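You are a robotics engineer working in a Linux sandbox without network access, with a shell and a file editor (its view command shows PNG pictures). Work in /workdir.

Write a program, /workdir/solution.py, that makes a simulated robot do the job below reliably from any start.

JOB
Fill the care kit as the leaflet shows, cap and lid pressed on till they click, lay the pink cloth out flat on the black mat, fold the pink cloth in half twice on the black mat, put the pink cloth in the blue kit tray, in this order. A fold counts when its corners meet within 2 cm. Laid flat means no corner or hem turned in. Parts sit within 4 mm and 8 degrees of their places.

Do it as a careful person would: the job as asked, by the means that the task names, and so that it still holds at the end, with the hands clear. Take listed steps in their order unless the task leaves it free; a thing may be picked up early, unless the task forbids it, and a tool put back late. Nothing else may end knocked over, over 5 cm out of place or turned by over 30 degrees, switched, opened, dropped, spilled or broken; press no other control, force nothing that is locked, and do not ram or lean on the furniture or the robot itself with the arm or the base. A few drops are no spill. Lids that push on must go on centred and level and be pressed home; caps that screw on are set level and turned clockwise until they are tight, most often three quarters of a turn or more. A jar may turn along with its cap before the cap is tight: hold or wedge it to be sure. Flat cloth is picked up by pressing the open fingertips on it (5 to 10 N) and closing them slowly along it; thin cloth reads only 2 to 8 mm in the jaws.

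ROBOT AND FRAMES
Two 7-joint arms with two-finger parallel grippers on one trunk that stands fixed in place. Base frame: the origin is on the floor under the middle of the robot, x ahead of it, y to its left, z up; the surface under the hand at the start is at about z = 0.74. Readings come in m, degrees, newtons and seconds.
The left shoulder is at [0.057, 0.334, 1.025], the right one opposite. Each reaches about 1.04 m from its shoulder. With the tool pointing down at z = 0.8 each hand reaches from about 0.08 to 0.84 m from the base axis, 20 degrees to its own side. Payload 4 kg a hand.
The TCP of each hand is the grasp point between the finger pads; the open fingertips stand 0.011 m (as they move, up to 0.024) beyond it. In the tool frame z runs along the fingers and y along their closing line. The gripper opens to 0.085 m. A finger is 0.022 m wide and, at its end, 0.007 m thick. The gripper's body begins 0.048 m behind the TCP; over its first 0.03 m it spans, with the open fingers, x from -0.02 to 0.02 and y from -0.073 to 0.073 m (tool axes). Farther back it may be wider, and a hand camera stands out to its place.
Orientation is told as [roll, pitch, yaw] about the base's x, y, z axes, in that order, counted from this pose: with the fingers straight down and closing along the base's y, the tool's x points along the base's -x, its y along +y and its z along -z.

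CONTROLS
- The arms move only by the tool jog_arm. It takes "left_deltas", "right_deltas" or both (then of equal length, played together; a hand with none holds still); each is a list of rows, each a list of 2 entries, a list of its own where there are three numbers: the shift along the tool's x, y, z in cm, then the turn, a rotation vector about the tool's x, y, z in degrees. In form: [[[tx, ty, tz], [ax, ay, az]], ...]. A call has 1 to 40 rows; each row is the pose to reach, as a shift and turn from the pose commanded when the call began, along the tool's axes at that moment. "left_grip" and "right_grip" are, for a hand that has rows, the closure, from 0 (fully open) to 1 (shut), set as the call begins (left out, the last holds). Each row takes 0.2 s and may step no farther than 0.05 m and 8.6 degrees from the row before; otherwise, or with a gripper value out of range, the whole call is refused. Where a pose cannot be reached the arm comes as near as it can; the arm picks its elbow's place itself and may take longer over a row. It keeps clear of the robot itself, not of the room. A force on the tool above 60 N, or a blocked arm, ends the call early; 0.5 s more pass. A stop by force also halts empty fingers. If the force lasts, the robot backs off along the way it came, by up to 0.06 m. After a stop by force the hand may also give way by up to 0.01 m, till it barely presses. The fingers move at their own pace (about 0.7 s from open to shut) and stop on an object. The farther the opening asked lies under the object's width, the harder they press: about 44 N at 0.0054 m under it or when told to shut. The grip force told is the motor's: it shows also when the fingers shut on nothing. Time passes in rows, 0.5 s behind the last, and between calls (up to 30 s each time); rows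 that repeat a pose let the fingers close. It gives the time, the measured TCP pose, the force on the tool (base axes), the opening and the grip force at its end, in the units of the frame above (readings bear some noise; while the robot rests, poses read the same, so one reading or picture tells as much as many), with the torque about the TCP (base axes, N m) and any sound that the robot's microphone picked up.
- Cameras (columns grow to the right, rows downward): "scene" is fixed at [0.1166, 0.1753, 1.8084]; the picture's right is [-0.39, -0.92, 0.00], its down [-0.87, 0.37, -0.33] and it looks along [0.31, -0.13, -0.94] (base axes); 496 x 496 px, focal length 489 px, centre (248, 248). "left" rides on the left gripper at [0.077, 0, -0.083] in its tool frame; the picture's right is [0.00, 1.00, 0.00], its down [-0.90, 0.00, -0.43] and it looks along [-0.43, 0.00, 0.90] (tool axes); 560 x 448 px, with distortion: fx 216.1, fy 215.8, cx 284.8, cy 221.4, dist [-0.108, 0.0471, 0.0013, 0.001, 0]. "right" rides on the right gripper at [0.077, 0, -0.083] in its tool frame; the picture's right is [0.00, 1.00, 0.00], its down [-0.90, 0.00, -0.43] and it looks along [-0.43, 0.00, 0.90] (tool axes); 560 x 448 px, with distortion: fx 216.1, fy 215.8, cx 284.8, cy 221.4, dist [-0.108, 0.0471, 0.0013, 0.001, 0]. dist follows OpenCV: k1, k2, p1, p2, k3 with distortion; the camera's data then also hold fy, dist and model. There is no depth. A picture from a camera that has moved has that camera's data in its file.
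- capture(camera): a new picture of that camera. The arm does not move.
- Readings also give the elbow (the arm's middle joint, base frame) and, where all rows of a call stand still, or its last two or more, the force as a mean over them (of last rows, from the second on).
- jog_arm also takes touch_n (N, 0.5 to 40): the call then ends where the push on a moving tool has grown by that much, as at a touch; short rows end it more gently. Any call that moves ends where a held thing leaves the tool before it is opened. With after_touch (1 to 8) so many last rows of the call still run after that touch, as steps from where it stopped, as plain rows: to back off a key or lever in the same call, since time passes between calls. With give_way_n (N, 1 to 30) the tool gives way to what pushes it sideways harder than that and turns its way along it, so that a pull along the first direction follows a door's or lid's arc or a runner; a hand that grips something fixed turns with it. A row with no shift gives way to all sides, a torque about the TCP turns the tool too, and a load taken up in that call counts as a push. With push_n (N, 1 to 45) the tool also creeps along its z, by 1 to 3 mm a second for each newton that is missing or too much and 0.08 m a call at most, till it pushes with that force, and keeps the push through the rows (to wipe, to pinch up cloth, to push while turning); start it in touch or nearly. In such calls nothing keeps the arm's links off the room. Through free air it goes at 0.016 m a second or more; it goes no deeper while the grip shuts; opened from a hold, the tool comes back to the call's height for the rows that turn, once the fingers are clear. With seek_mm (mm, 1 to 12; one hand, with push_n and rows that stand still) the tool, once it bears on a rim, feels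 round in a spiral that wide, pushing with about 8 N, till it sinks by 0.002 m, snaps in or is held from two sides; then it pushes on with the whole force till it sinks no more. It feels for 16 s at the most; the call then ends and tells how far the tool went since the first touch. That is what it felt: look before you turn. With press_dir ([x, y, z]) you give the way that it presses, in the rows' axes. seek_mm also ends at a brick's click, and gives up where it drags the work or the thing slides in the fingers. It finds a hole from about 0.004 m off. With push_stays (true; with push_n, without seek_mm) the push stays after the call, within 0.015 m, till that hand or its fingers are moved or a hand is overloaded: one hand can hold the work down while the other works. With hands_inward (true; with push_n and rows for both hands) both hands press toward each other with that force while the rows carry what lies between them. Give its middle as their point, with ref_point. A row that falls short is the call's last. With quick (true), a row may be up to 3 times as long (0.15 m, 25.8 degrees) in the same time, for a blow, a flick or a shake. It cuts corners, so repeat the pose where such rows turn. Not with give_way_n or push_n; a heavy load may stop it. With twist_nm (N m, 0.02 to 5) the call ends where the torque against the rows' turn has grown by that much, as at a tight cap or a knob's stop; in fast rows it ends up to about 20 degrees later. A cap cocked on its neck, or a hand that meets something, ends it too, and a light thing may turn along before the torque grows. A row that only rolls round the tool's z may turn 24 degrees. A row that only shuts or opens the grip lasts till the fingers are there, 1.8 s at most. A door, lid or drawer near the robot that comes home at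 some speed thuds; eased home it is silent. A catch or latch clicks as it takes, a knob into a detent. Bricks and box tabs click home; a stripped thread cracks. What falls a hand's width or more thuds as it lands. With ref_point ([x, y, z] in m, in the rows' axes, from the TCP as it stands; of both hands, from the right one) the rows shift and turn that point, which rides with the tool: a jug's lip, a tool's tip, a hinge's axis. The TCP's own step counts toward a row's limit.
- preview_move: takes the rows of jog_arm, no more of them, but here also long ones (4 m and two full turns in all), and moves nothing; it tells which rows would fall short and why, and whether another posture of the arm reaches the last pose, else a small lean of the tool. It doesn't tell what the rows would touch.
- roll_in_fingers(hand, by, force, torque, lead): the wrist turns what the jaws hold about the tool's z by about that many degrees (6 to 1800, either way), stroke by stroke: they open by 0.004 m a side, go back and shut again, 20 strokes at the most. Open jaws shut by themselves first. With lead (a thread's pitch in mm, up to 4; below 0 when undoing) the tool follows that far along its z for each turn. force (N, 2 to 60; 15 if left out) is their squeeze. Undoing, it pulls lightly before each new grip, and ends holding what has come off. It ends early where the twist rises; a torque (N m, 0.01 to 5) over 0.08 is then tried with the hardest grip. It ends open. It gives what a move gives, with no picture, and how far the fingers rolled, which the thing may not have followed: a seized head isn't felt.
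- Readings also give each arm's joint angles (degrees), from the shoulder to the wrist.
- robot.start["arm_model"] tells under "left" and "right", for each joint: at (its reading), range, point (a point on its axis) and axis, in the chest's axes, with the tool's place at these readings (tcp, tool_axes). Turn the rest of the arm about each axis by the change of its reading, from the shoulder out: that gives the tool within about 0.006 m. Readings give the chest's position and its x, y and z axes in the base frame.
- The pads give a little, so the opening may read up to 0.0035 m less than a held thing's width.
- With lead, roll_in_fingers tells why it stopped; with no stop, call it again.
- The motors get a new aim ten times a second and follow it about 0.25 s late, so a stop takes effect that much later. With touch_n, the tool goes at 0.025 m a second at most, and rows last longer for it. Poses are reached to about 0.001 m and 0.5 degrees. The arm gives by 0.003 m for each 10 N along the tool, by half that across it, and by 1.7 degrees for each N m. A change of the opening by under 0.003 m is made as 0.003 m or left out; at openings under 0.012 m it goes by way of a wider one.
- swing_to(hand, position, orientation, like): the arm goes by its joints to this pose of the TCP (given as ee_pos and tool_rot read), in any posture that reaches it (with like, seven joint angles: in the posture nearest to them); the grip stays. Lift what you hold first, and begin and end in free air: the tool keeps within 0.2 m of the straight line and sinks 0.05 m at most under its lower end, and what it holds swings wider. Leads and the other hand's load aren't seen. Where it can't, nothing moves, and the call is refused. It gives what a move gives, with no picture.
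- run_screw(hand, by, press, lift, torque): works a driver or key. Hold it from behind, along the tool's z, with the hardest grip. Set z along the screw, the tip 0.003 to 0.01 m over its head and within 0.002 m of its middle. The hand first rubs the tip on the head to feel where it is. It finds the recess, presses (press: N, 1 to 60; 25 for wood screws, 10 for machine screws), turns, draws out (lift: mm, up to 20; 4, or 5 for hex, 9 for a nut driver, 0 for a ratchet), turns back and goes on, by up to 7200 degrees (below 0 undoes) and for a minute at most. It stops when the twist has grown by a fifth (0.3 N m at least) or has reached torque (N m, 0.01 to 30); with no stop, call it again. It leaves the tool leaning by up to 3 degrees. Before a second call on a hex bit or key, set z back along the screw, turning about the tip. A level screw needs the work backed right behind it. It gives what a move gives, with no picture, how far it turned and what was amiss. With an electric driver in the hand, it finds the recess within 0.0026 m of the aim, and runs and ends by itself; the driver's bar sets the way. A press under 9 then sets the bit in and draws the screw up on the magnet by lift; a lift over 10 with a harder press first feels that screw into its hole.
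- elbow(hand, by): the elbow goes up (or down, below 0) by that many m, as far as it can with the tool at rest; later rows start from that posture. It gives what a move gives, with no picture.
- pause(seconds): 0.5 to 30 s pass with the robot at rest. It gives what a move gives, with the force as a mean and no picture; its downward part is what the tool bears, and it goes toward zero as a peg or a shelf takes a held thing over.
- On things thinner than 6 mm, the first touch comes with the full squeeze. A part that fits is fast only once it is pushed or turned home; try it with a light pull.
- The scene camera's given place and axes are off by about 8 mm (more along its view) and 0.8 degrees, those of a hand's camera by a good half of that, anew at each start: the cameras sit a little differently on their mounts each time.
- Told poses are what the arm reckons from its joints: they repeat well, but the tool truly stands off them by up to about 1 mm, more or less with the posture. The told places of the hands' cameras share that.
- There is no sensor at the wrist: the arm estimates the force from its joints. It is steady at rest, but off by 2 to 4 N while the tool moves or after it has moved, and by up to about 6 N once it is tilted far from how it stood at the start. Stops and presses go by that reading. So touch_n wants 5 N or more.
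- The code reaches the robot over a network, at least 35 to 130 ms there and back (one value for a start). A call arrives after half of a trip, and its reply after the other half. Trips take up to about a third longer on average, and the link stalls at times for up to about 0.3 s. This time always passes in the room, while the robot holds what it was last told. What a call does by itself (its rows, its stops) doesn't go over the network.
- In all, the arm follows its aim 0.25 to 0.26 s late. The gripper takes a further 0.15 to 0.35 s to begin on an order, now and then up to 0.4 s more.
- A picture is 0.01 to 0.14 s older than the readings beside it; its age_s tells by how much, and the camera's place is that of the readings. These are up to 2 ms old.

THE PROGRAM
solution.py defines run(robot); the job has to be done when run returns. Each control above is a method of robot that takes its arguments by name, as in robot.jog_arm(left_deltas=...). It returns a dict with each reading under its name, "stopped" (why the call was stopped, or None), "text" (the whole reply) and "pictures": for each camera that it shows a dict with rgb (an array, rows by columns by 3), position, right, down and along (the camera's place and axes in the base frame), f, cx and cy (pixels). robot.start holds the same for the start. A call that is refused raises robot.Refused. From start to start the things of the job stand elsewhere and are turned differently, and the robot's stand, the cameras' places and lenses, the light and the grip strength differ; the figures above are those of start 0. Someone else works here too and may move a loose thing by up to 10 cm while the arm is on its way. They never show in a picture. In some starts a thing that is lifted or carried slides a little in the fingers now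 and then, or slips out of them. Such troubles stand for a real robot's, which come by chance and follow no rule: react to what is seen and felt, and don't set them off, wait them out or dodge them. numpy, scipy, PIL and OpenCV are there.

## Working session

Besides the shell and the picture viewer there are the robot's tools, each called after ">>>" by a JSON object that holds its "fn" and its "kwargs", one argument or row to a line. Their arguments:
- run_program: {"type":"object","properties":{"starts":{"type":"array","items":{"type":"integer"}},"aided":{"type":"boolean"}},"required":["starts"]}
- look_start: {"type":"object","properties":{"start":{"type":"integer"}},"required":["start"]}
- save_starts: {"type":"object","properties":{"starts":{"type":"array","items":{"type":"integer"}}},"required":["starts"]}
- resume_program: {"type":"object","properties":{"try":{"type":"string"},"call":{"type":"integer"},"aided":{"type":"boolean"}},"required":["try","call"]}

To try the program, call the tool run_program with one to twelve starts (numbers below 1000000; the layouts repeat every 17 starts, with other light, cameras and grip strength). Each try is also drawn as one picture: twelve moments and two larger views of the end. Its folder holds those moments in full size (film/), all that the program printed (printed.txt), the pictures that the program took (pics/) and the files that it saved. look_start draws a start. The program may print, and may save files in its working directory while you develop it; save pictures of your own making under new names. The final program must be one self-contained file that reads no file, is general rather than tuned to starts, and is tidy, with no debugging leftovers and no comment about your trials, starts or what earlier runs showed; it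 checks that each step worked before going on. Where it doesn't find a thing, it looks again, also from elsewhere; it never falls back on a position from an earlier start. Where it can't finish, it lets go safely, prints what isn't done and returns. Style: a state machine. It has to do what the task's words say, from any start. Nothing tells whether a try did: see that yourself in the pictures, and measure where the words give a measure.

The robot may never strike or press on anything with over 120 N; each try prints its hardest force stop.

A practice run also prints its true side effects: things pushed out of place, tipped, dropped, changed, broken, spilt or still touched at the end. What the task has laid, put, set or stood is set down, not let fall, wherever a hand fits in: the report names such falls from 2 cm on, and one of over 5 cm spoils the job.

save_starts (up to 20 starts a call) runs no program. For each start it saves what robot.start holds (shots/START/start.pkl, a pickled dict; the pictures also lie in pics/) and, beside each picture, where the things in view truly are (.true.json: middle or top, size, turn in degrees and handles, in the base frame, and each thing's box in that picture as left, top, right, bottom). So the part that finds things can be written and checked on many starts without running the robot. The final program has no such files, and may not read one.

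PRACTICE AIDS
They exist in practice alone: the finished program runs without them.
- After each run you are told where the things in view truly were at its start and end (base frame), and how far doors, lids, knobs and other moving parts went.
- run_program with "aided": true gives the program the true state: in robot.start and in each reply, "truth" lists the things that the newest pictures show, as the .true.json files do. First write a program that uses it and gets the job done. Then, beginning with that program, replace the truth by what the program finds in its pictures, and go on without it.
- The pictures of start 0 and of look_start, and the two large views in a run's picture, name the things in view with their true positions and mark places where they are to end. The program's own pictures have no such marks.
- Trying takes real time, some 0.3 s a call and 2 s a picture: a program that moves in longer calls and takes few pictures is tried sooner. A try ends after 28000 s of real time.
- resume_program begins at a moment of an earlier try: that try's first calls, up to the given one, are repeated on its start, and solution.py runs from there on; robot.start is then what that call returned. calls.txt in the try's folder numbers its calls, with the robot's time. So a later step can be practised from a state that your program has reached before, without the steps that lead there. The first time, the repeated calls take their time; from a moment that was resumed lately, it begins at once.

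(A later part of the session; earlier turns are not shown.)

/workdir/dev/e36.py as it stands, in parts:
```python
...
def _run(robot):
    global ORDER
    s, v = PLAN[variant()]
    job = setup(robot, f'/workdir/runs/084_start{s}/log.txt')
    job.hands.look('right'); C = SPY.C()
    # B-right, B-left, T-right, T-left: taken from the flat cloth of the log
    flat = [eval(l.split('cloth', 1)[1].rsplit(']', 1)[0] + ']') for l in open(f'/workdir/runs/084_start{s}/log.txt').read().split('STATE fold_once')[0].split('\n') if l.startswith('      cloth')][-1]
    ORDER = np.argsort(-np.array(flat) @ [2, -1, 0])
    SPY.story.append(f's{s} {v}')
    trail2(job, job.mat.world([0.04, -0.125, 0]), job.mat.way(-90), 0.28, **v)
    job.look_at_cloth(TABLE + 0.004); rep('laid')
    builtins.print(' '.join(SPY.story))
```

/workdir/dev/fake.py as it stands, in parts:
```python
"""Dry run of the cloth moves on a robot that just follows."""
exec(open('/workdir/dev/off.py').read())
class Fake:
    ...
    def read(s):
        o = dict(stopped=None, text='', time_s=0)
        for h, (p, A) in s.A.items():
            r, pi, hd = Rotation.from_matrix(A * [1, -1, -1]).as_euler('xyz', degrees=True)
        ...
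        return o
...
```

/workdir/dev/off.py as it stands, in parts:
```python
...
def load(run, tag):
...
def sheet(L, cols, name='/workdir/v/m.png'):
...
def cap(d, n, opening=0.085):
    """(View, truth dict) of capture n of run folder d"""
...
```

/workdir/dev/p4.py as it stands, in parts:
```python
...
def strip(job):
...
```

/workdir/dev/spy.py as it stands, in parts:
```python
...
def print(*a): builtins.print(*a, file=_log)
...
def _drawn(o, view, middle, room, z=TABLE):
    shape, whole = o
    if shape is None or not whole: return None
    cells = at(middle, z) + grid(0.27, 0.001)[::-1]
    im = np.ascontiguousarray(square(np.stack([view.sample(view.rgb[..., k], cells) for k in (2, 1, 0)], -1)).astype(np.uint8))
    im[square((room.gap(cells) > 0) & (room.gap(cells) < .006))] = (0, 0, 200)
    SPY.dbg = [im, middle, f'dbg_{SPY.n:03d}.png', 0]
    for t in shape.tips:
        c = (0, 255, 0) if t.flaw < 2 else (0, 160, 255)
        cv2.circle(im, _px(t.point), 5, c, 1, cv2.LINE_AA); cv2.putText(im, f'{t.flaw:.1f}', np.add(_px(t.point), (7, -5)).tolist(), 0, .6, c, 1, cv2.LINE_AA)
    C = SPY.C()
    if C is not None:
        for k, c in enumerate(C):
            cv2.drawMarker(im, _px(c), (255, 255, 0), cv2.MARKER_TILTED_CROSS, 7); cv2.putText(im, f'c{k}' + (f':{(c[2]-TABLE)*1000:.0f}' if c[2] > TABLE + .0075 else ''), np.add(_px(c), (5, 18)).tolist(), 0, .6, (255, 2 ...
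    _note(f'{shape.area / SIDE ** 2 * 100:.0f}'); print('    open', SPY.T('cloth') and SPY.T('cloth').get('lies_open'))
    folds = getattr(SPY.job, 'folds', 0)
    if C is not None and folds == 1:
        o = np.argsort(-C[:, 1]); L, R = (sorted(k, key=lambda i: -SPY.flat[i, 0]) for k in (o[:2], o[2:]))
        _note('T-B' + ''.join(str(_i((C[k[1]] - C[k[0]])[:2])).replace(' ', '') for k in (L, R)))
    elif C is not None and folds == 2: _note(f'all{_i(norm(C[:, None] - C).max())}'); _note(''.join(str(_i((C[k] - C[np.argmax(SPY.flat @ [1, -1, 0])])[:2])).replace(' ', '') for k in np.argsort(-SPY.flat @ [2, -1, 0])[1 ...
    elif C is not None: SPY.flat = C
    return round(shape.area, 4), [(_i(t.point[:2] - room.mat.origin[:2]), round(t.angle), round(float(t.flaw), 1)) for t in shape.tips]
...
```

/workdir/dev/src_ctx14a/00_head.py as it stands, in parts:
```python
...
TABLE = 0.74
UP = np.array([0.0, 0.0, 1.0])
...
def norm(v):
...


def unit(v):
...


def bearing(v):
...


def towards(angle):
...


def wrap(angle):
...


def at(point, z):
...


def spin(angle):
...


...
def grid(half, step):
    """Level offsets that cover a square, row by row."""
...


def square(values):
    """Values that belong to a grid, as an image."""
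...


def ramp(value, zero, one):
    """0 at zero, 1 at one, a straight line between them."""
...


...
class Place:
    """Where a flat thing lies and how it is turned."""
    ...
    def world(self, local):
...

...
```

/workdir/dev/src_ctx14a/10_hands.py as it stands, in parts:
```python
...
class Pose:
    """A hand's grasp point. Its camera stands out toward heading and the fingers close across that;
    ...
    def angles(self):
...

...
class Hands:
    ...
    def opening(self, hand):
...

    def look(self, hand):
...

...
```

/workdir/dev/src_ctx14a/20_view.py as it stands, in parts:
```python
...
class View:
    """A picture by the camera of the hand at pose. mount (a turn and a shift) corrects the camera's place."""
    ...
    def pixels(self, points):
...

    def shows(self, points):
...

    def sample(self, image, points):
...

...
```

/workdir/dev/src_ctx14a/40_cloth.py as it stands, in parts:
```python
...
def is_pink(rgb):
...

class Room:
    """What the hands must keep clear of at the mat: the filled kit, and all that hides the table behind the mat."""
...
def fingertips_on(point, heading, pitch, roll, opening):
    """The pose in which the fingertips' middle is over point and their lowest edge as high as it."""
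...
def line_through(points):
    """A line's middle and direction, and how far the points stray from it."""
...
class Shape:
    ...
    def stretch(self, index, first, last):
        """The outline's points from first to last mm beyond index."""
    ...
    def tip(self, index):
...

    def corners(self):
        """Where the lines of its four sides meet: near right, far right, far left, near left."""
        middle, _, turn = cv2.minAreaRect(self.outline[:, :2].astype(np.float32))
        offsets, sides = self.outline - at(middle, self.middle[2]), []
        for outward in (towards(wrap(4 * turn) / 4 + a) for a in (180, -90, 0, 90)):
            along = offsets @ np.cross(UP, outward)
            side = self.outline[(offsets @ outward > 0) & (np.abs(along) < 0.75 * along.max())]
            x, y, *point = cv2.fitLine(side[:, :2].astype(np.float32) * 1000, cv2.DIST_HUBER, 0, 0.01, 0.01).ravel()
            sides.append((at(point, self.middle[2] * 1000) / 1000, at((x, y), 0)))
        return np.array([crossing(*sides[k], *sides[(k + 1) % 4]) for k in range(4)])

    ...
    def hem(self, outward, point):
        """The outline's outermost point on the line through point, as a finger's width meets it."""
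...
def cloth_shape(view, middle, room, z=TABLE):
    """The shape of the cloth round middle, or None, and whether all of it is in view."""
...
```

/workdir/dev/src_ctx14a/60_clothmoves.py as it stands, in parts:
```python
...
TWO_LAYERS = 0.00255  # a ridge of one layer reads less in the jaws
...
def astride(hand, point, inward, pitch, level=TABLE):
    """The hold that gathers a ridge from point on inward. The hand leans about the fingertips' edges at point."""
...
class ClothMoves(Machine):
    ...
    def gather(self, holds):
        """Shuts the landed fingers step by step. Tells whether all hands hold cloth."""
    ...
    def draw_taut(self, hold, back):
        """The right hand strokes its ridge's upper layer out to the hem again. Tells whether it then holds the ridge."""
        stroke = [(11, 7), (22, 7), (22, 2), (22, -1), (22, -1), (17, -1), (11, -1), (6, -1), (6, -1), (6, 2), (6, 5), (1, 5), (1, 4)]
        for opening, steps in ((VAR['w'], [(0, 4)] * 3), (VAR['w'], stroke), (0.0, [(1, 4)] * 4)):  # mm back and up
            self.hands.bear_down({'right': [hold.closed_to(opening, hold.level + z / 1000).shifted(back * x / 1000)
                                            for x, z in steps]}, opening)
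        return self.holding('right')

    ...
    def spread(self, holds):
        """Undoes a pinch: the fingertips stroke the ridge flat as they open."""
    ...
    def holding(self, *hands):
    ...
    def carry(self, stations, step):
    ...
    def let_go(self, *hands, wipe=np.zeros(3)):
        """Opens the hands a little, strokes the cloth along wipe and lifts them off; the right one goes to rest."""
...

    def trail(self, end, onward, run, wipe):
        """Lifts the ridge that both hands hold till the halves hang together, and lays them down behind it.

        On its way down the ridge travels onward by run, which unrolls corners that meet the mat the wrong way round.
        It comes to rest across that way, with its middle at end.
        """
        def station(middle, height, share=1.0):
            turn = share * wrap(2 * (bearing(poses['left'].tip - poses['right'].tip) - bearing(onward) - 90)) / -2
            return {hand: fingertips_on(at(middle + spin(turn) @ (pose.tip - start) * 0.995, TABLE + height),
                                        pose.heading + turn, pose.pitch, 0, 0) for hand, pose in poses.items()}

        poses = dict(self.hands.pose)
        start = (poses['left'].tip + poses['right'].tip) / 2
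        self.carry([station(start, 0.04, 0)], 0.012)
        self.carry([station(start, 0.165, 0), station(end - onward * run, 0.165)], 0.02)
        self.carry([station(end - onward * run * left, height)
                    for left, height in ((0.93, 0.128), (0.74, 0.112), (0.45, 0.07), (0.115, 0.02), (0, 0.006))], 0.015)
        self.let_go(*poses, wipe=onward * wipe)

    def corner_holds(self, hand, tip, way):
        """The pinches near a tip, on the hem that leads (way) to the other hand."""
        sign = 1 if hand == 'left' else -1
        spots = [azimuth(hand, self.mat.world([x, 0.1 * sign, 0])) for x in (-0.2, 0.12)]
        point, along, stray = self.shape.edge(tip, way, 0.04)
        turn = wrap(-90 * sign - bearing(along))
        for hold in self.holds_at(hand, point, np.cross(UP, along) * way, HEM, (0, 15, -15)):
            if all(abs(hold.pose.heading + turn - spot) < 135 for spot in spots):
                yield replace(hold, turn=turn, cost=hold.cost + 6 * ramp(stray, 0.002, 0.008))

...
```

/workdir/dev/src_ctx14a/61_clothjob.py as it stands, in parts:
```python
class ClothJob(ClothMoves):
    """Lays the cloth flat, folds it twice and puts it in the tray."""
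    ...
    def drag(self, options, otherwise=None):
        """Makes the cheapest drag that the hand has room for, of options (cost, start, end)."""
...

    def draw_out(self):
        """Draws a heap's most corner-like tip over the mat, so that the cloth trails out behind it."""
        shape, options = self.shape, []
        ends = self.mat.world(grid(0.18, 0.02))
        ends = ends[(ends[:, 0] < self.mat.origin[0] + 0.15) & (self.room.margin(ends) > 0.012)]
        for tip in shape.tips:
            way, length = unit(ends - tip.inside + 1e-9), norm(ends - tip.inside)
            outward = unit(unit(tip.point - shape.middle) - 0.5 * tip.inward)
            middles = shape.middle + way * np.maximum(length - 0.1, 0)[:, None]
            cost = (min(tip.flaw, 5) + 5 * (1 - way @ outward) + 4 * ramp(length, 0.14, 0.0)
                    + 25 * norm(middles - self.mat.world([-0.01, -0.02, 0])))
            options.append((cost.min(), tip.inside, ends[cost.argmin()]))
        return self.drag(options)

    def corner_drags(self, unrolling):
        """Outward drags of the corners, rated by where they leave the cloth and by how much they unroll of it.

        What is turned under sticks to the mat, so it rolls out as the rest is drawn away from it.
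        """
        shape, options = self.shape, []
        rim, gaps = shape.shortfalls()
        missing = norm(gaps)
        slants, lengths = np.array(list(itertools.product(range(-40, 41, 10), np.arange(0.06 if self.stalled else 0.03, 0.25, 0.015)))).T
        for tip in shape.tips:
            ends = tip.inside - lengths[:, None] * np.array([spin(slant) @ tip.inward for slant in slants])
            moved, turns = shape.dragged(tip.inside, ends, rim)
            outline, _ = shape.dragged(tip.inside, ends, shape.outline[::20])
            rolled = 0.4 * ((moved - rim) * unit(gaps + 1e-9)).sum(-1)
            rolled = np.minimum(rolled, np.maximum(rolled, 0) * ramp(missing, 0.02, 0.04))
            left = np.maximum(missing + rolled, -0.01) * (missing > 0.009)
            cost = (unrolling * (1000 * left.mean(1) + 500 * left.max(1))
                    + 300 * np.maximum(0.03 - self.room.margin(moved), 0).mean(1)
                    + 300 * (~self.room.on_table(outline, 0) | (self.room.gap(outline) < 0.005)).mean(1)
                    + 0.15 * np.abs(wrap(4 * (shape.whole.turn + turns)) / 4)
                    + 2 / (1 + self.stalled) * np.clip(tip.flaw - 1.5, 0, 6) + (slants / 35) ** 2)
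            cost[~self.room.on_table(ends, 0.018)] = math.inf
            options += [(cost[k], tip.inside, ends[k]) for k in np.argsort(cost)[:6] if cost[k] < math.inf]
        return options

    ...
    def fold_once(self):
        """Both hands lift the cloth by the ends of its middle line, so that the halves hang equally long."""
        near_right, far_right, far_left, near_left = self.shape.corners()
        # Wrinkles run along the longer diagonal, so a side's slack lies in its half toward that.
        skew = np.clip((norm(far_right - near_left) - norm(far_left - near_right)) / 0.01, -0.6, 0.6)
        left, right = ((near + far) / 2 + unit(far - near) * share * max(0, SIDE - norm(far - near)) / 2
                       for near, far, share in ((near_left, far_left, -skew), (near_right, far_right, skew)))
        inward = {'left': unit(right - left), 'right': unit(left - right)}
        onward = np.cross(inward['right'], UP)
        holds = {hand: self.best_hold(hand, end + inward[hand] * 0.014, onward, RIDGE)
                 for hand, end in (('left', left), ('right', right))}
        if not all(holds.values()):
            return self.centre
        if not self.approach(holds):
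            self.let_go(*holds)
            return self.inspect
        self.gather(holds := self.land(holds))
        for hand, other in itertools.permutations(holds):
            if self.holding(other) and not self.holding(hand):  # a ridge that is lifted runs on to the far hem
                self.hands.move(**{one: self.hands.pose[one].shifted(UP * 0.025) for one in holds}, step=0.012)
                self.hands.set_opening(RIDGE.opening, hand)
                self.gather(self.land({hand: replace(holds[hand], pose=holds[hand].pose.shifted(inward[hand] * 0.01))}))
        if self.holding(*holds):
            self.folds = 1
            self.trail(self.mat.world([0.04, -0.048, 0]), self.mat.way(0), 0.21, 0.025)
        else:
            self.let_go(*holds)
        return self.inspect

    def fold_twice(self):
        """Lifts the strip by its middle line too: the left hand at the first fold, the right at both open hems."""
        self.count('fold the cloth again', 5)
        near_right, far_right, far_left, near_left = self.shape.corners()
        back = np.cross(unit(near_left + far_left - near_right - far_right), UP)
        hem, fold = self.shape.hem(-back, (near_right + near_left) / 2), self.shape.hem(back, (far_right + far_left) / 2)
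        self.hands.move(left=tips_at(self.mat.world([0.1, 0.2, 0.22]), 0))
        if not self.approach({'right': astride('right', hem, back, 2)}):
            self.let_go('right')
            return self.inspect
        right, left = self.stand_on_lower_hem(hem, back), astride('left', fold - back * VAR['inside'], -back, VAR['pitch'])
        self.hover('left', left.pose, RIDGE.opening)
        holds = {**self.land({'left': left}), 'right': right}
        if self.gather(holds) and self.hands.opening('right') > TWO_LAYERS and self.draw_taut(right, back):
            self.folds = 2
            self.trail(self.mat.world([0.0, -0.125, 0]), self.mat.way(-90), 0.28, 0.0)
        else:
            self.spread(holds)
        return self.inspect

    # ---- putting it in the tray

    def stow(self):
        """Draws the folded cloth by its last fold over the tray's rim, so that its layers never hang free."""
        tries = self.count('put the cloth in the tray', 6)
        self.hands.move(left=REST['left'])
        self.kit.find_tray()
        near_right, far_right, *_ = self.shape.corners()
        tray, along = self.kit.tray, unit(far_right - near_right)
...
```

```bash
cd /workdir && cat > /tmp/m4.py <<'EOF'
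import sys,glob,re,cv2,numpy as np
L=[]
for d in sys.argv[1].split(','):
    fs=sorted(glob.glob(f'/workdir/runs/{d}/dbg_*.png'),key=lambda f:int(re.findall(r'\d+',f)[-1]))
    a=cv2.resize(cv2.imread(fs[0])[90:450,90:450],(480,480),interpolation=cv2.INTER_CUBIC); cv2.putText(a,d,(4,14),0,.5,(0,255,255),1,cv2.LINE_AA)
    b=[cv2.resize(cv2.imread(f),(240,240),interpolation=cv2.INTER_AREA) for f in fs[1:3]]
    L.append(np.hstack([a,np.vstack(b)]))
while len(L)%3: L.append(np.zeros_like(L[0]))
cv2.imwrite('/workdir/v/m.png',np.vstack([np.hstack(L[i:i+3]) for i in range(0,len(L),3)]))
EOF
python3 /tmp/m4.py 083_start51,083_start37,083_start42,084_start60,084_start65,082_start38,083_start50,084_start57,084_start67
```

```text
(no output)
```

View /workdir/v/m.png

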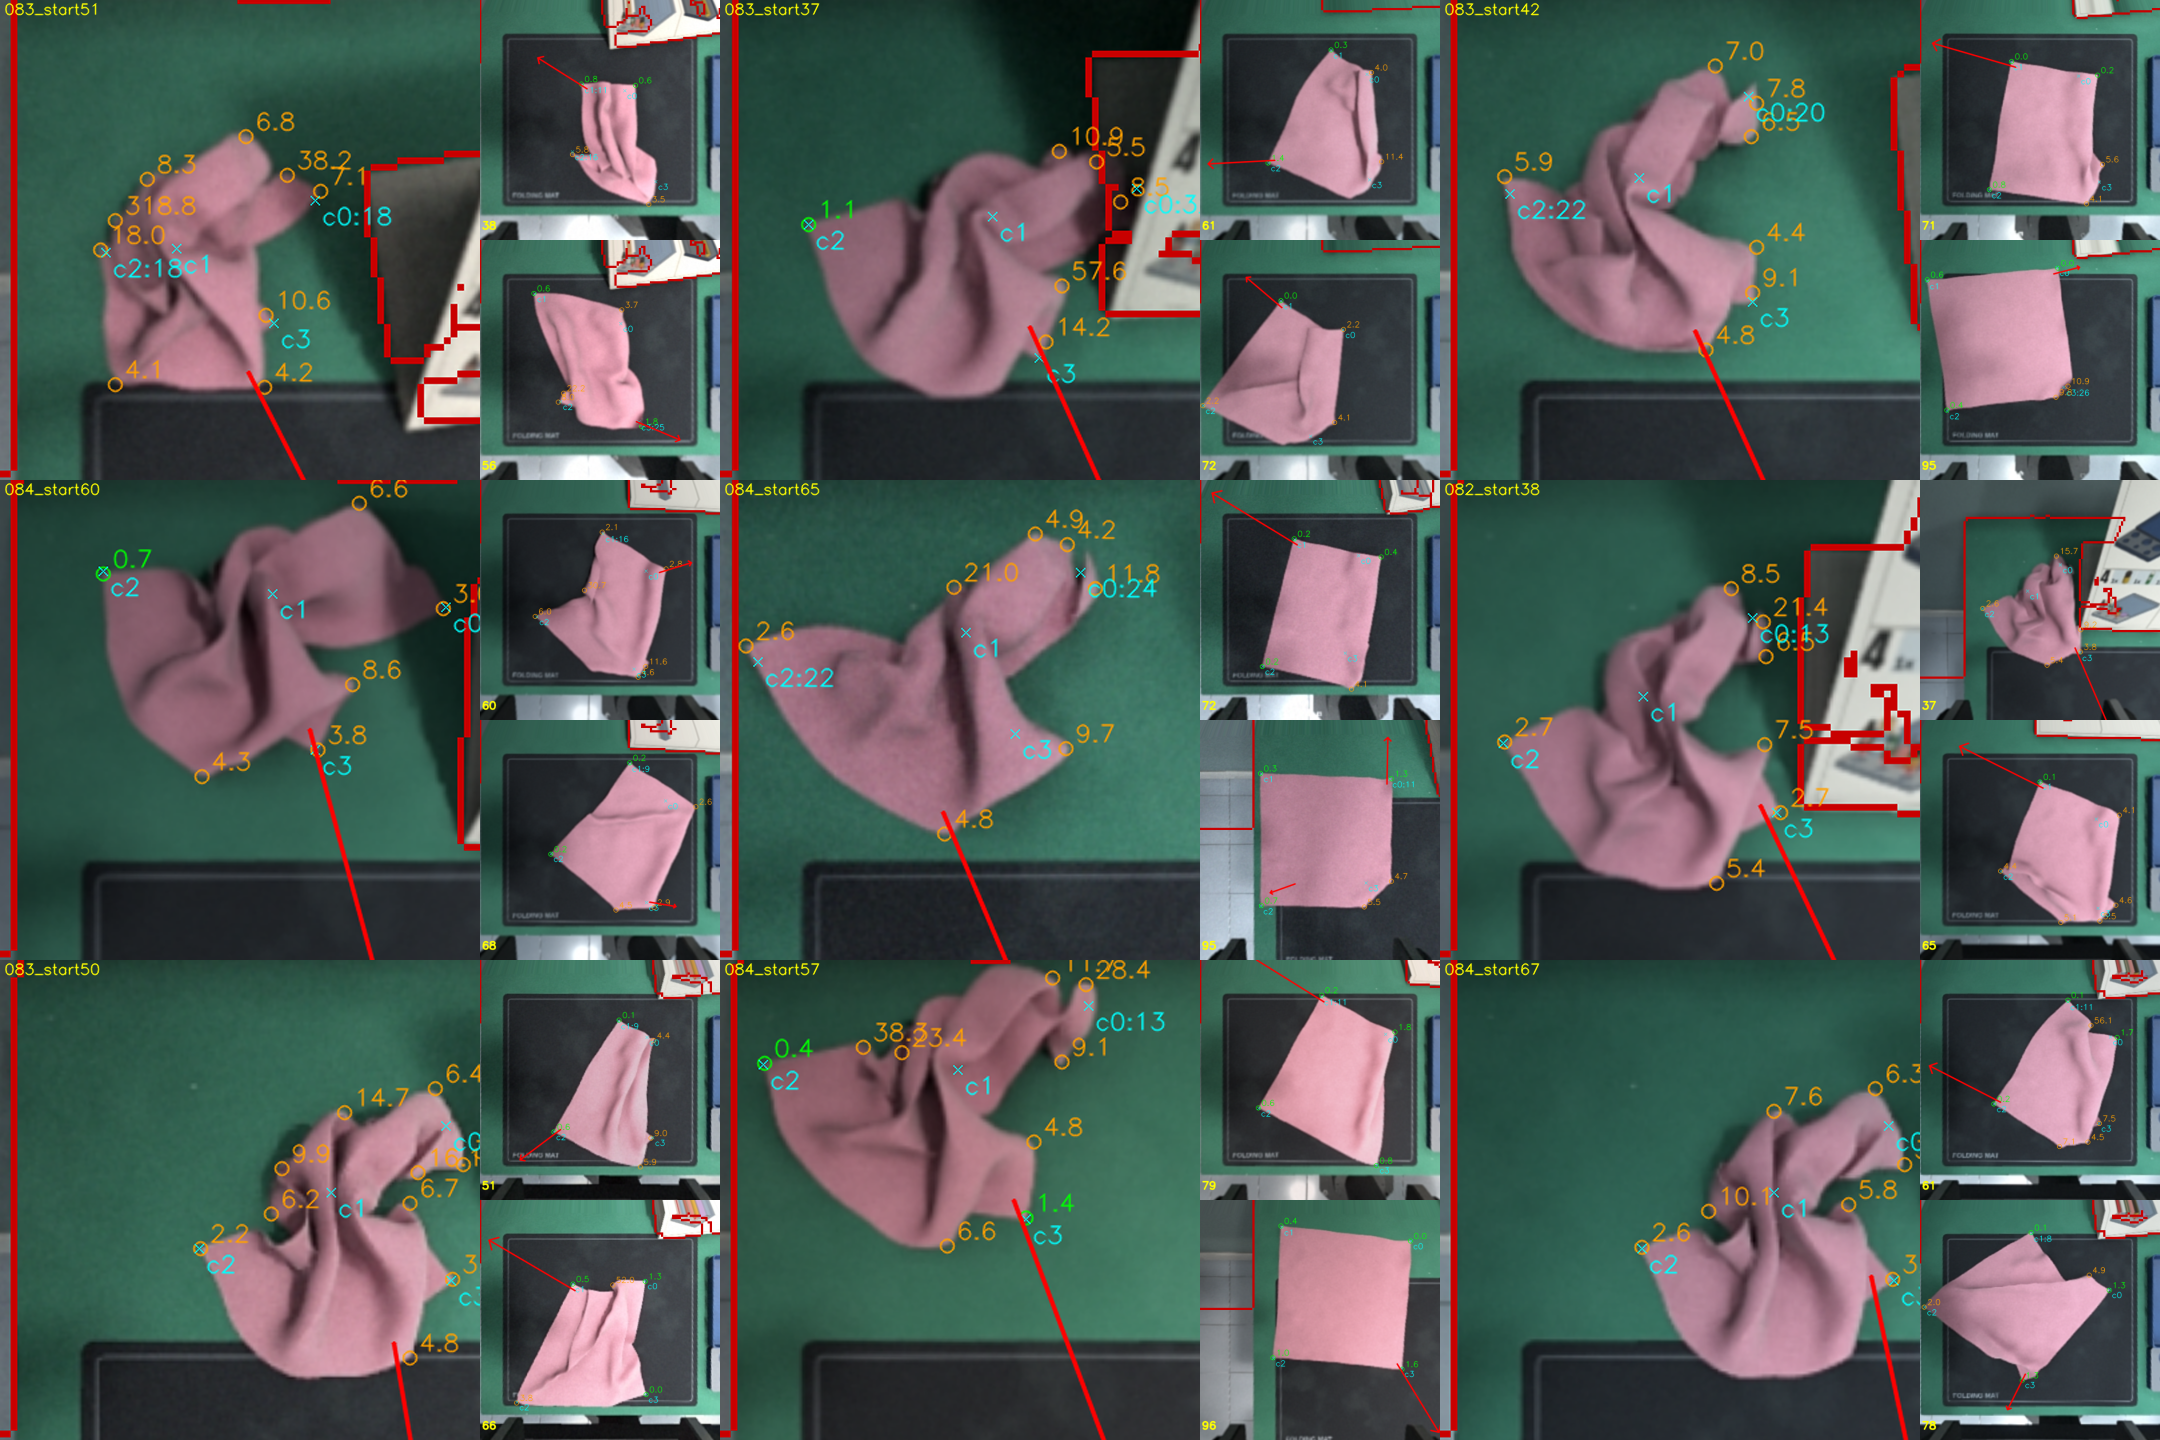

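```bash
cd /workdir && cat dev/off.py && python3 - <<'EOF'
import re
p='/workdir/src/61_clothjob.py'; s=open(p).read()
old=s[s.index('    def draw_out(self):'):s.index('    def corner_drags(self')]
new='''    def draw_out(self):
        """Draws a heap over the mat, so that the cloth trails out behind the fingertips.

        A fold that they press on stays creased, so they stand on a flat corner, or else on a long stretch of hem.
        """
        shape, options = self.shape, []
        ends = self.mat.world(grid(0.18, 0.02))
        ends = ends[(ends[:, 0] < self.mat.origin[0] + 0.15) & (self.room.margin(ends) > 0.012)]
        corners = [(0.5 * tip.flaw + 12 * ramp(tip.flaw, VAR['flaw'], VAR['flaw'] + 0.6), tip.inside, tip.inward) for tip in shape.tips]
        for doubt, start, inward in corners + [(VAR['hem'] + doubt, *hem) for doubt, *hem in shape.hems()]:
            way, length = unit(ends - start + 1e-9), norm(ends - start)
            outward = unit(unit(start - shape.middle) - 0.5 * inward)
            middles = shape.middle + way * np.maximum(length - 0.1, 0)[:, None]
            cost = (doubt + 5 * (1 - way @ outward) + 4 * ramp(length, 0.14, 0.0)
                    + 25 * norm(middles - self.mat.world([-0.01, -0.02, 0])))
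            options.append((cost.min(), start, ends[cost.argmin()]))
        return self.drag(options)

'''
s=s.replace(old,new)
s=s.replace("+ 2 / (1 + self.stalled) * np.clip(tip.flaw - 1.5, 0, 6) + (slants / 35) ** 2)","+ 25 / (1 + self.stalled) * ramp(tip.flaw, 1.8, 3.3) + (slants / 35) ** 2)")
open(p,'w').write(s)
p='/workdir/src/40_cloth.py'; s=open(p).read()
s=s.replace('''    def corners(self):
''','''    def hems(self):
        """Spots just inside the outline: how little it looks like one layer's hem there, the spot and the way inward."""
        for index in range(0, len(self.outline), 10):
            _, along, stray = line_through(self.stretch(index, -30, 31))
            gap = min((norm(tip.point - self.outline[index]) for tip in self.tips), default=1.0)
            inward = np.cross(UP, along)
            yield 6 * ramp(gap, 0.08, 0.02) + 6 * ramp(stray, 0.003, 0.01), self.outline[index] + 0.016 * inward, inward

    def corners(self):
''')
open(p,'w').write(s)
EOF
cat > /tmp/h1.py <<'EOF'
import sys,glob,re,pickle
exec(open('/workdir/dev/off.py').read())
ds='083_start51 084_start52 084_start53 083_start37 082_start38 084_start56 084_start57 084_start58 083_start42 084_start60 084_start61 083_start45 084_start63 084_start64 084_start65 084_start66 084_start67 083_start50'.split()
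L=[]
class R:
    def __init__(s,mat): s.mat=mat
    margin=Room.margin
    def gap(s,p): return np.zeros(p.shape[:-1])
    def in_tray(s,p,m): return np.zeros(p.shape[:-1],bool)
for d in ds:
    d='/workdir/runs/'+d; log=open(d+'/log.txt').read()
    rows=[eval(l.split('align',1)[1]) for l in log.split('\n') if l.strip().startswith('align')]; rows=[r for r in rows if r[2]]
    mat=Place(at(np.array(rows[-1][0])/1000,TABLE),rows[-1][1])
    f=sorted(glob.glob(d+'/dbg_*.png'))[0]; n=f[-7:-4]
    pic,q,op,mount,truth=pickle.load(open(f'{d}/cap_{n}.pkl','rb'))
    v=View(pic,Pose(*q),op,mount); mid=mat.world([0.3,0.1,0])
    shape,_=cloth_shape(v,mid,R(mat),TABLE+.001); mid=shape.middle
    cells=at(mid,TABLE)+grid(0.17,0.001)[::-1]
    im=np.ascontiguousarray(square(np.stack([v.sample(v.rgb[...,k],cells) for k in (2,1,0)],-1)).astype(np.uint8))
    px=lambda p:(int((mid[1]+.17-p[1])*1000),int((mid[0]+.17-p[0])*1000))
    for col,var in (((0,0,255),dict(flaw=2.2,hem=3)),((255,255,0),dict(flaw=2.8,hem=9))):
        VAR=var; job=ClothJob.__new__(ClothJob); job.shape,job.mat,job.room=shape,mat,R(mat); job.drag=lambda o:sorted(o,key=lambda x:x[0])
        o=job.draw_out(); c,a,b=o[0]; cv2.arrowedLine(im,px(a),px(b),col,1,cv2.LINE_AA); cv2.circle(im,px(a),5+int(col[0]>0)*3,col,1)
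    for t in shape.tips: cv2.putText(im,f'{t.flaw:.1f}',px(t.point),0,.4,(0,255,255),1,cv2.LINE_AA)
    cv2.putText(im,'L%d'%(int(d.split('start')[-1])%17),(4,14),0,.5,(0,255,255),1,cv2.LINE_AA); L.append(im)
cv2.imwrite('/workdir/v/m.png',np.vstack([np.hstack(L[i:i+6]) for i in range(0,18,6)]))
EOF
python3 /tmp/h1.py
```

```text
import glob, json, pickle, os, sys, time
_src = ''.join(open(f).read() for f in sorted(glob.glob('/workdir/src/*.py')))
exec(compile(_src, '/workdir/v/built.py', 'exec')); open('/workdir/v/built.py', 'w').write(_src)
def load(run, tag):
    f = glob.glob(f'/workdir/runs/{run}/cap_*_{tag}.pkl')
    return pickle.load(open(f[0], 'rb')) if f else (None, None)
def sheet(L, cols, name='/workdir/v/m.png'):
    L = [np.clip(x, 0, 255).astype(np.uint8) for x in L]
    L = [np.dstack([x] * 3) if x.ndim == 2 else x for x in L]
    while len(L) % cols: L.append(np.zeros_like(L[0]))
    cv2.imwrite(name, np.vstack([np.hstack(L[i:i + cols]) for i in range(0, len(L), cols)])[:, :, ::-1])
NAMES = dict(tin='silver polish tin', blower='red dust blower', mist='blue mist bottle', lid='purple tin lid', cap='orange pump cap', brush='yellow port brush', swab='green swab tube', dropper='brown dropper bottle')

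def cap(d, n, opening=0.085):
    """(View, truth dict) of capture n of run folder d"""
    c = pickle.load(open(f'/workdir/runs/{d}/cap_{n:03d}.pkl', 'rb'))
    if len(c) == 4:
        pic, o, m, t = c
        A = np.array([pic['right'], pic['down'], pic['along']]).T @ np.array([[0, 1, 0], [-.9026, 0, -.4305], [-.4305, 0, .9026]])
        r, p, h = Rotation.from_matrix(A * [1, -1, -1]).as_euler('xyz', degrees=True)
        pose = Pose(o, h, -p, r).holding(CAMERA_ON_TOOL, o)
    else:
        pic, q, opening, m, t = c; pose = Pose(*q)
    return View(pic, pose, opening, m), {x['name']: x for x in t or []}
```

View /workdir/v/m.png

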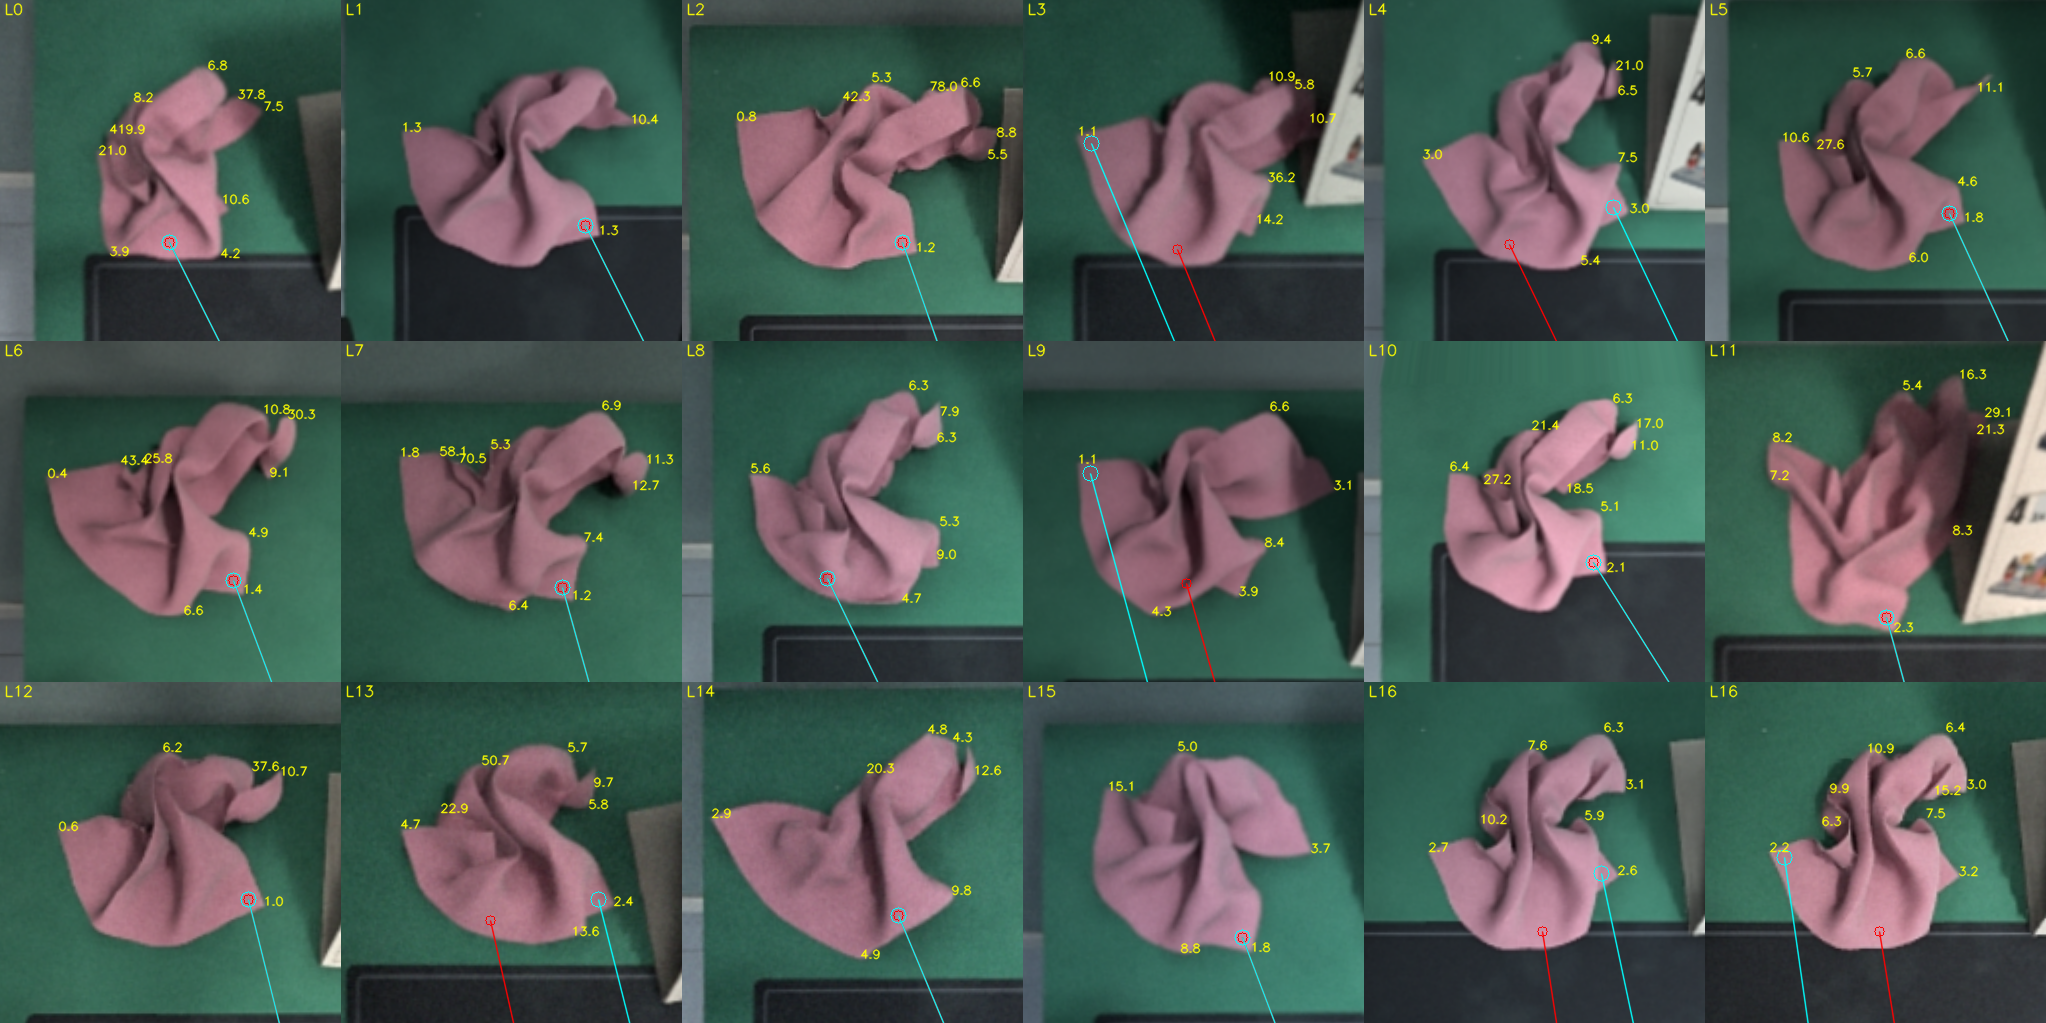

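```bash
cd /workdir && python3 - <<'EOF'
p='/workdir/src/40_cloth.py'; s=open(p).read()
s=s.replace("yield 6 * ramp(gap, 0.08, 0.02) + 6 * ramp(stray, 0.003, 0.01),","yield 10 * ramp(gap, 0.08, 0.02) + 6 * ramp(stray, 0.003, 0.01),")
open(p,'w').write(s)
p='/workdir/src/61_clothjob.py'; s=open(p).read()
s=s.replace("12 * ramp(tip.flaw, VAR['flaw'], VAR['flaw'] + 0.6)","12 * ramp(tip.flaw, 2.3, 2.9)").replace("(VAR['hem'] + doubt, *hem)","(3 + doubt, *hem)")
s=s.replace("astride('left', fold - back * VAR['inside'], -back, VAR['pitch'])","astride('left', fold + back * 0.01, -back, 0)")
s=s.replace('''        if self.holding(*holds):
            self.folds = 1
            self.trail(self.mat.world([0.04, -0.048, 0]), self.mat.way(0), 0.21, 0.025)
''','''        if self.holding(*holds):
            self.folds = 1
            self.raise_ridge(0.04)
            self.trail(self.mat.world([0.04, -0.048, 0]), self.mat.way(0), 0.21 * self.mat.way(0), 0.025)
''')
old=s[s.index("        if self.gather(holds) and self.hands.opening('right') > TWO_LAYERS"):s.index("    # ---- putting it in the tray")]
s=s.replace(old,'''        if self.gather(holds) and self.hands.opening('right') > TWO_LAYERS and self.draw_taut(right, back):
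            self.raise_ridge(0.04)
            if not self.leaves_cloth_at(hem + back * 0.018):
                self.folds = 2  # a slant toward the first fold draws the slack out of the layer on the mat
                self.trail(self.mat.world([0.035, -0.125, 0]), self.mat.way(-90), 0.28 * self.mat.way(-73), 0.0)
                return self.inspect
            self.raise_ridge(0.008)
        self.spread(holds)
        return self.inspect

''')
open(p,'w').write(s)
p='/workdir/src/60_clothmoves.py'; s=open(p).read()
s=s.replace("((VAR['w'], [(0, 4)] * 3), (VAR['w'], stroke), (0.0, [(1, 4)] * 4))","((0.0135, [(0, 4)] * 3), (0.0135, stroke), (0.0, [(1, 4)] * 4))")
old=s[s.index("    def trail(self"):s.index("    def corner_holds")]
s=s.replace(old,'''    def raise_ridge(self, height):
        self.carry([{hand: fingertips_on(at(pose.tip, TABLE + height), pose.heading, pose.pitch, 0, 0)
                     for hand, pose in self.hands.pose.items()}], 0.012)

    def leaves_cloth_at(self, point):
        """Does the right hand see a layer lying at point, under the ridge that it has raised?"""
        view, points = self.hands.look('right'), at(point, TABLE) + grid(0.006, 0.002)
        return is_pink(view.rgb[view.pixels(points)]).mean() > 0.6

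    def trail(self, end, onward, run, wipe):
        """Lifts the ridge that both hands hold till the halves hang together, and lays them down behind it.

        On its way down the ridge travels by run, which unrolls corners that meet the mat the wrong way round.
        It comes to rest across the way onward, with its middle at end.
        """
        def station(middle, height, share=1.0):
            turn = share * wrap(2 * (bearing(poses['left'].tip - poses['right'].tip) - bearing(onward) - 90)) / -2
            return {hand: fingertips_on(at(middle + spin(turn) @ (pose.tip - start) * 0.995, TABLE + height),
                                        pose.heading + turn, pose.pitch, 0, 0) for hand, pose in poses.items()}

        poses = dict(self.hands.pose)
        start = (poses['left'].tip + poses['right'].tip) / 2
        self.carry([station(start, 0.165, 0), station(end - run, 0.165)], 0.02)
        self.carry([station(end - run * left, height)
                    for left, height in ((0.93, 0.128), (0.74, 0.112), (0.45, 0.07), (0.115, 0.02), (0, 0.006))], 0.015)
        self.let_go(*poses, wipe=onward * wipe)

''')
open(p,'w').write(s)
EOF
cat src/20_view.py; cat > /tmp/h2.py <<'EOF'
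exec(open('/workdir/dev/off.py').read())
L=[]
for f in sorted(glob.glob('/workdir/runs/084_*/x_*lifted.png')):
    d=f.split('/')[-2]; n=int(f.split('x_')[-1][:3]); v,_=cap(d,n)
    pic,q,op,m,t=pickle.load(open(f'/workdir/runs/{d}/cap_{n:03d}.pkl','rb')); pose=Pose(*q)
    back=-towards(pose.heading); tip=at(pose.tip,TABLE)
    cells=tip+grid(0.05,0.0005)[::-1]
    im=np.ascontiguousarray(square(np.stack([v.sample(v.rgb[...,k],cells) for k in range(3)],-1)).astype(np.uint8))
    im[~square(v.shows(cells))]//=3
    cv2.circle(im,(100,100),3,(255,255,0),1)
    print(d,pose.angles.round(),[round(float(is_pink(v.rgb[v.pixels(tip+back*x+grid(0.004,0.002))]).mean()),2) for x in np.arange(-.02,.041,.01)])
    L.append(cv2.resize(im,(300,300)))
sheet(L,5)
EOF
python3 /tmp/h2.py
```

```text
# ---------------------------------------------------------------------------- pictures

TABLE_COLOUR = np.array([77.0, 145.0, 123.0])
COLOURS = ('table', 'tray', 'grey', 'white', 'dark', 'red', 'orange', 'brown', 'yellow', 'green',
           'blue', 'purple')


def sort_colours(rgb):
    """How well each pixel fits each of COLOURS, with the green table as the white balance."""
    red, green, blue = np.moveaxis(rgb, -1, 0)
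    table = rgb[(green > 1.4 * red) & (green > 0.98 * blue) & (green > 50)]
    gain = TABLE_COLOUR / np.median(table, 0) if len(table) > 500 else 1.0
    balanced = (cv2.GaussianBlur(rgb, (0, 0), 0.6) * gain / 255).astype(np.float32)
    hue, sat, value = np.moveaxis(cv2.cvtColor(balanced, cv2.COLOR_RGB2HSV), -1, 0)

    def tint(middle, half, least):
        return ramp(np.abs(wrap(hue - middle)), half + 8, half) * ramp(sat, least - 0.12, least)

    pale = ramp(sat, 0.36, 0.24)
    glare = np.maximum(tint(42, 20, 0.2), pale) * ramp(value, 0.55, 0.7)
    return np.stack([
        tint(161, 7, 0.33), tint(217, 10, 0.36), pale * ramp(value, 0.22, 0.32),
        pale * ramp(value, 0.36, 0.52), np.maximum(ramp(value, 0.2, 0.13), pale * ramp(value, 0.5, 0.4)),
        tint(0, 9, 0.55), np.maximum(tint(33, 14, 0.3) * ramp(value, 0.4, 0.55), glare), tint(27, 15, 0.42),
        tint(60, 12, 0.5), tint(134, 11, 0.5), tint(212, 10, 0.62), tint(270, 15, 0.28)], -1)


class View:
    """A picture by the camera of the hand at pose. mount (a turn and a shift) corrects the camera's place."""

    def __init__(self, picture, pose, opening, mount):
        self.rgb = picture['rgb'].astype(np.float32)
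        self.told_origin = pose.point + pose.axes @ CAMERA_ON_TOOL
        self.told_axes = Rotation.from_matrix(
            np.array([picture['right'], picture['down'], picture['along']]).T).as_matrix()
        self.focal = np.array([picture['f'], picture.get('fy', picture['f'])])
        self.centre = np.array([picture['cx'], picture['cy']]) - 0.5
        self.dist = np.array(picture.get('dist', np.zeros(5)), float)
        self.remount(mount)
        self.colours = sort_colours(self.rgb)
        hidden = np.pad(np.zeros(np.subtract(self.rgb.shape[:2], 2), np.uint8), 1, constant_values=1)
        for piece in hand_pieces(opening)[:8]:
            pixels = self.project(pose.point + piece @ pose.axes.T)
            cv2.fillConvexPoly(hidden, cv2.convexHull(pixels.astype(np.int32)), 1)
        self.free = cv2.dilate(hidden, np.ones((9, 9))) == 0

    def remount(self, mount):
        self.axes = self.told_axes @ Rotation.from_rotvec(mount[:3]).as_matrix()
        self.origin = self.told_origin + self.told_axes @ mount[3:]

    def project(self, points):
        local = (points - self.origin) @ self.axes
        depth = np.maximum(local[..., 2], 1e-3)
        x, y = local[..., 0] / depth, local[..., 1] / depth
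        k1, k2, p1, p2, k3 = self.dist
        r2 = np.minimum(x * x + y * y, 6.0)
        gain = 1 + r2 * (k1 + r2 * (k2 + r2 * k3))
        bent = np.stack([x * gain + 2 * p1 * x * y + p2 * (r2 + 2 * x * x),
                         y * gain + 2 * p2 * x * y + p1 * (r2 + 2 * y * y)], -1)
        return bent * self.focal + self.centre

    def pixels(self, points):
        u, v = np.moveaxis(np.rint(self.project(points).clip(-1, 1e4)).astype(int), -1, 0)
        return v.clip(0, self.rgb.shape[0] - 1), u.clip(0, self.rgb.shape[1] - 1)

    def shows(self, points):
        return self.free[self.pixels(points)]

    def sample(self, image, points):
        pixels = np.moveaxis(self.project(points)[..., ::-1], -1, 0)
        return map_coordinates(image, pixels, order=1, mode='nearest')

    def colour_at(self, points, colour):
        """How well the points fit a colour, given by its name or by one number for each point."""
        return self.colours[(*self.pixels(points), COLOURS.index(colour) if isinstance(colour, str) else colour)]

    def edges(self, image, points, normals, span):
        """For each point: how far along its normal the image rises most steeply, and by how much."""
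        step = 0.0002
        offsets = np.arange(-span - 0.002, span + 0.002, step)
        profile = self.sample(image, points[:, None] + offsets[:, None] * normals[:, None])
        slope = gaussian_filter1d(profile, 3.0, axis=1, order=1, mode='nearest')
        peak = slope[:, 10:-10].argmax(1) + 10
        before, top, after = (slope[np.arange(len(points)), peak + k] for k in (-1, 0, 1))
        fine = np.clip(0.5 * (before - after) / np.minimum(before - 2 * top + after, -1e-9), -1, 1)
        clear = (top >= before) & (top >= after) & self.shows(points)
        return offsets[peak] + step * fine, top * clear


def opened(mask, size):
    """The mask without what is thinner than size."""
    return cv2.morphologyEx(mask.astype(np.uint8), cv2.MORPH_OPEN, np.ones((size, size))) > 0


def largest(mask):
    """The mask's largest connected patch."""
    count, labels, stats, _ = cv2.connectedComponentsWithStats(mask.astype(np.uint8))
    return labels == 1 + stats[1:, cv2.CC_STAT_AREA].argmax() if count > 1 else mask


def spot_rectangle(view, colour, z, least_area):
    """The middle, the sides and the turn of the largest patch of this colour at height z, or None."""
    cells = at(view.origin, z) + grid(0.5, 0.005)
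    patch = cells[largest(opened(square(view.shows(cells) & (view.colour_at(cells, colour) > 0.5)), 7)).ravel()]
    return cv2.minAreaRect(patch[:, :2].astype(np.float32)) if len(patch) * 0.005 ** 2 > least_area else None


@dataclass(frozen=True, eq=False)
class Outline:
    """Points on a thing's edges, in its own frame; the normals lead to where shade(rgb) is higher."""
    points: np.ndarray
    normals: np.ndarray
    shade: np.ndarray


def rectangle(low, high, z):
    """Points on a rectangle's sides, clear of its corners, and their outward normals."""
    points, normals = [], []
    for along, across in ((0, 1), (1, 0)):
        for side, sign in ((low, -1), (high, 1)):
            for t in np.linspace(low[along] + 0.015, high[along] - 0.015, 24):
                points.append(np.eye(3)[along] * t + np.eye(3)[across] * side[across] + UP * z)
                normals.append(np.eye(3)[across] * sign)
    return np.array(points), np.array(normals)


def align(outline, place, views, mount=None):
    """Moves place till the outline lies on the edges in the views; corrects mount too if given.

    Returns the place, the mount and the share of the outline in view that found its edge.
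    """
    def placed(x):
        return Place(at(x[:2], place.origin[2]), math.degrees(x[2]))

    def misfits(x):
        moved = placed(x).world(outline.points)
        found = [] if mount is None else [x[3:6] / 0.03, x[6:] / 0.02]
        for view, (keep, pixels, across) in zip(views, seen):
            if mount is not None:
                view.remount(x[3:])
            found.append(((view.project(moved[keep]) - pixels) * across).sum(1))
        return np.concatenate(found)

    x = np.r_[place.origin[:2], math.radians(place.turn), [] if mount is None else mount]
    for span in (0.014, 0.008, 0.004, 0.002, 0.002):
        points, normals = placed(x).world(outline.points), outline.normals @ spin(placed(x).turn).T
        seen = []
        for view in views:
            offsets, strength = view.edges(view.rgb @ outline.shade, points, normals, span)
            keep = strength > 0.35
            edge = (points + offsets[:, None] * normals)[keep]
            pixels = view.project(edge)
            tangent = unit(view.project(edge + 0.001 * np.cross(UP, normals[keep])) - pixels)
            seen.append((keep, pixels, tangent[:, ::-1] * [1, -1]))
        if sum(keep.sum() for keep, _, _ in seen) < 30:
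            return place, mount, 0.0
        x = least_squares(misfits, x, loss='cauchy', f_scale=150 * span, x_scale=0.001).x
    good = (np.abs(misfits(x)) < 0.8).sum() / sum(view.shows(points).sum() for view in views)
    return placed(x), x[3:], good
084_start52 [180. -28.  -0.] [0.0, 0.0, 0.0, 0.0, 0.0, 0.0, 0.24]
084_start53 [180. -28.  -0.] [0.0, 0.0, 0.28, 0.4, 1.0, 1.0, 1.0]
084_start57 [180. -28.  -0.] [0.0, 0.0, 0.0, 0.0, 0.0, 0.16, 0.52]
084_start58 [179. -28.   0.] [0.0, 0.0, 0.0, 0.0, 0.0, 0.0, 0.0]
084_start61 [180. -28.   0.] [0.0, 0.0, 0.0, 0.0, 0.0, 0.04, 0.48]
084_start63 [180. -28.   0.] [0.0, 0.0, 0.0, 0.0, 0.0, 0.12, 0.48]
084_start64 [179. -28.   0.] [0.0, 0.0, 0.0, 0.0, 0.0, 0.16, 0.4]
084_start66 [180. -28.  -0.] [0.0, 0.0, 0.0, 0.0, 0.0, 0.0, 0.04]
084_start67 [180. -28.  -0.] [0.0, 0.0, 0.0, 0.0, 0.0, 0.0, 0.2]
```

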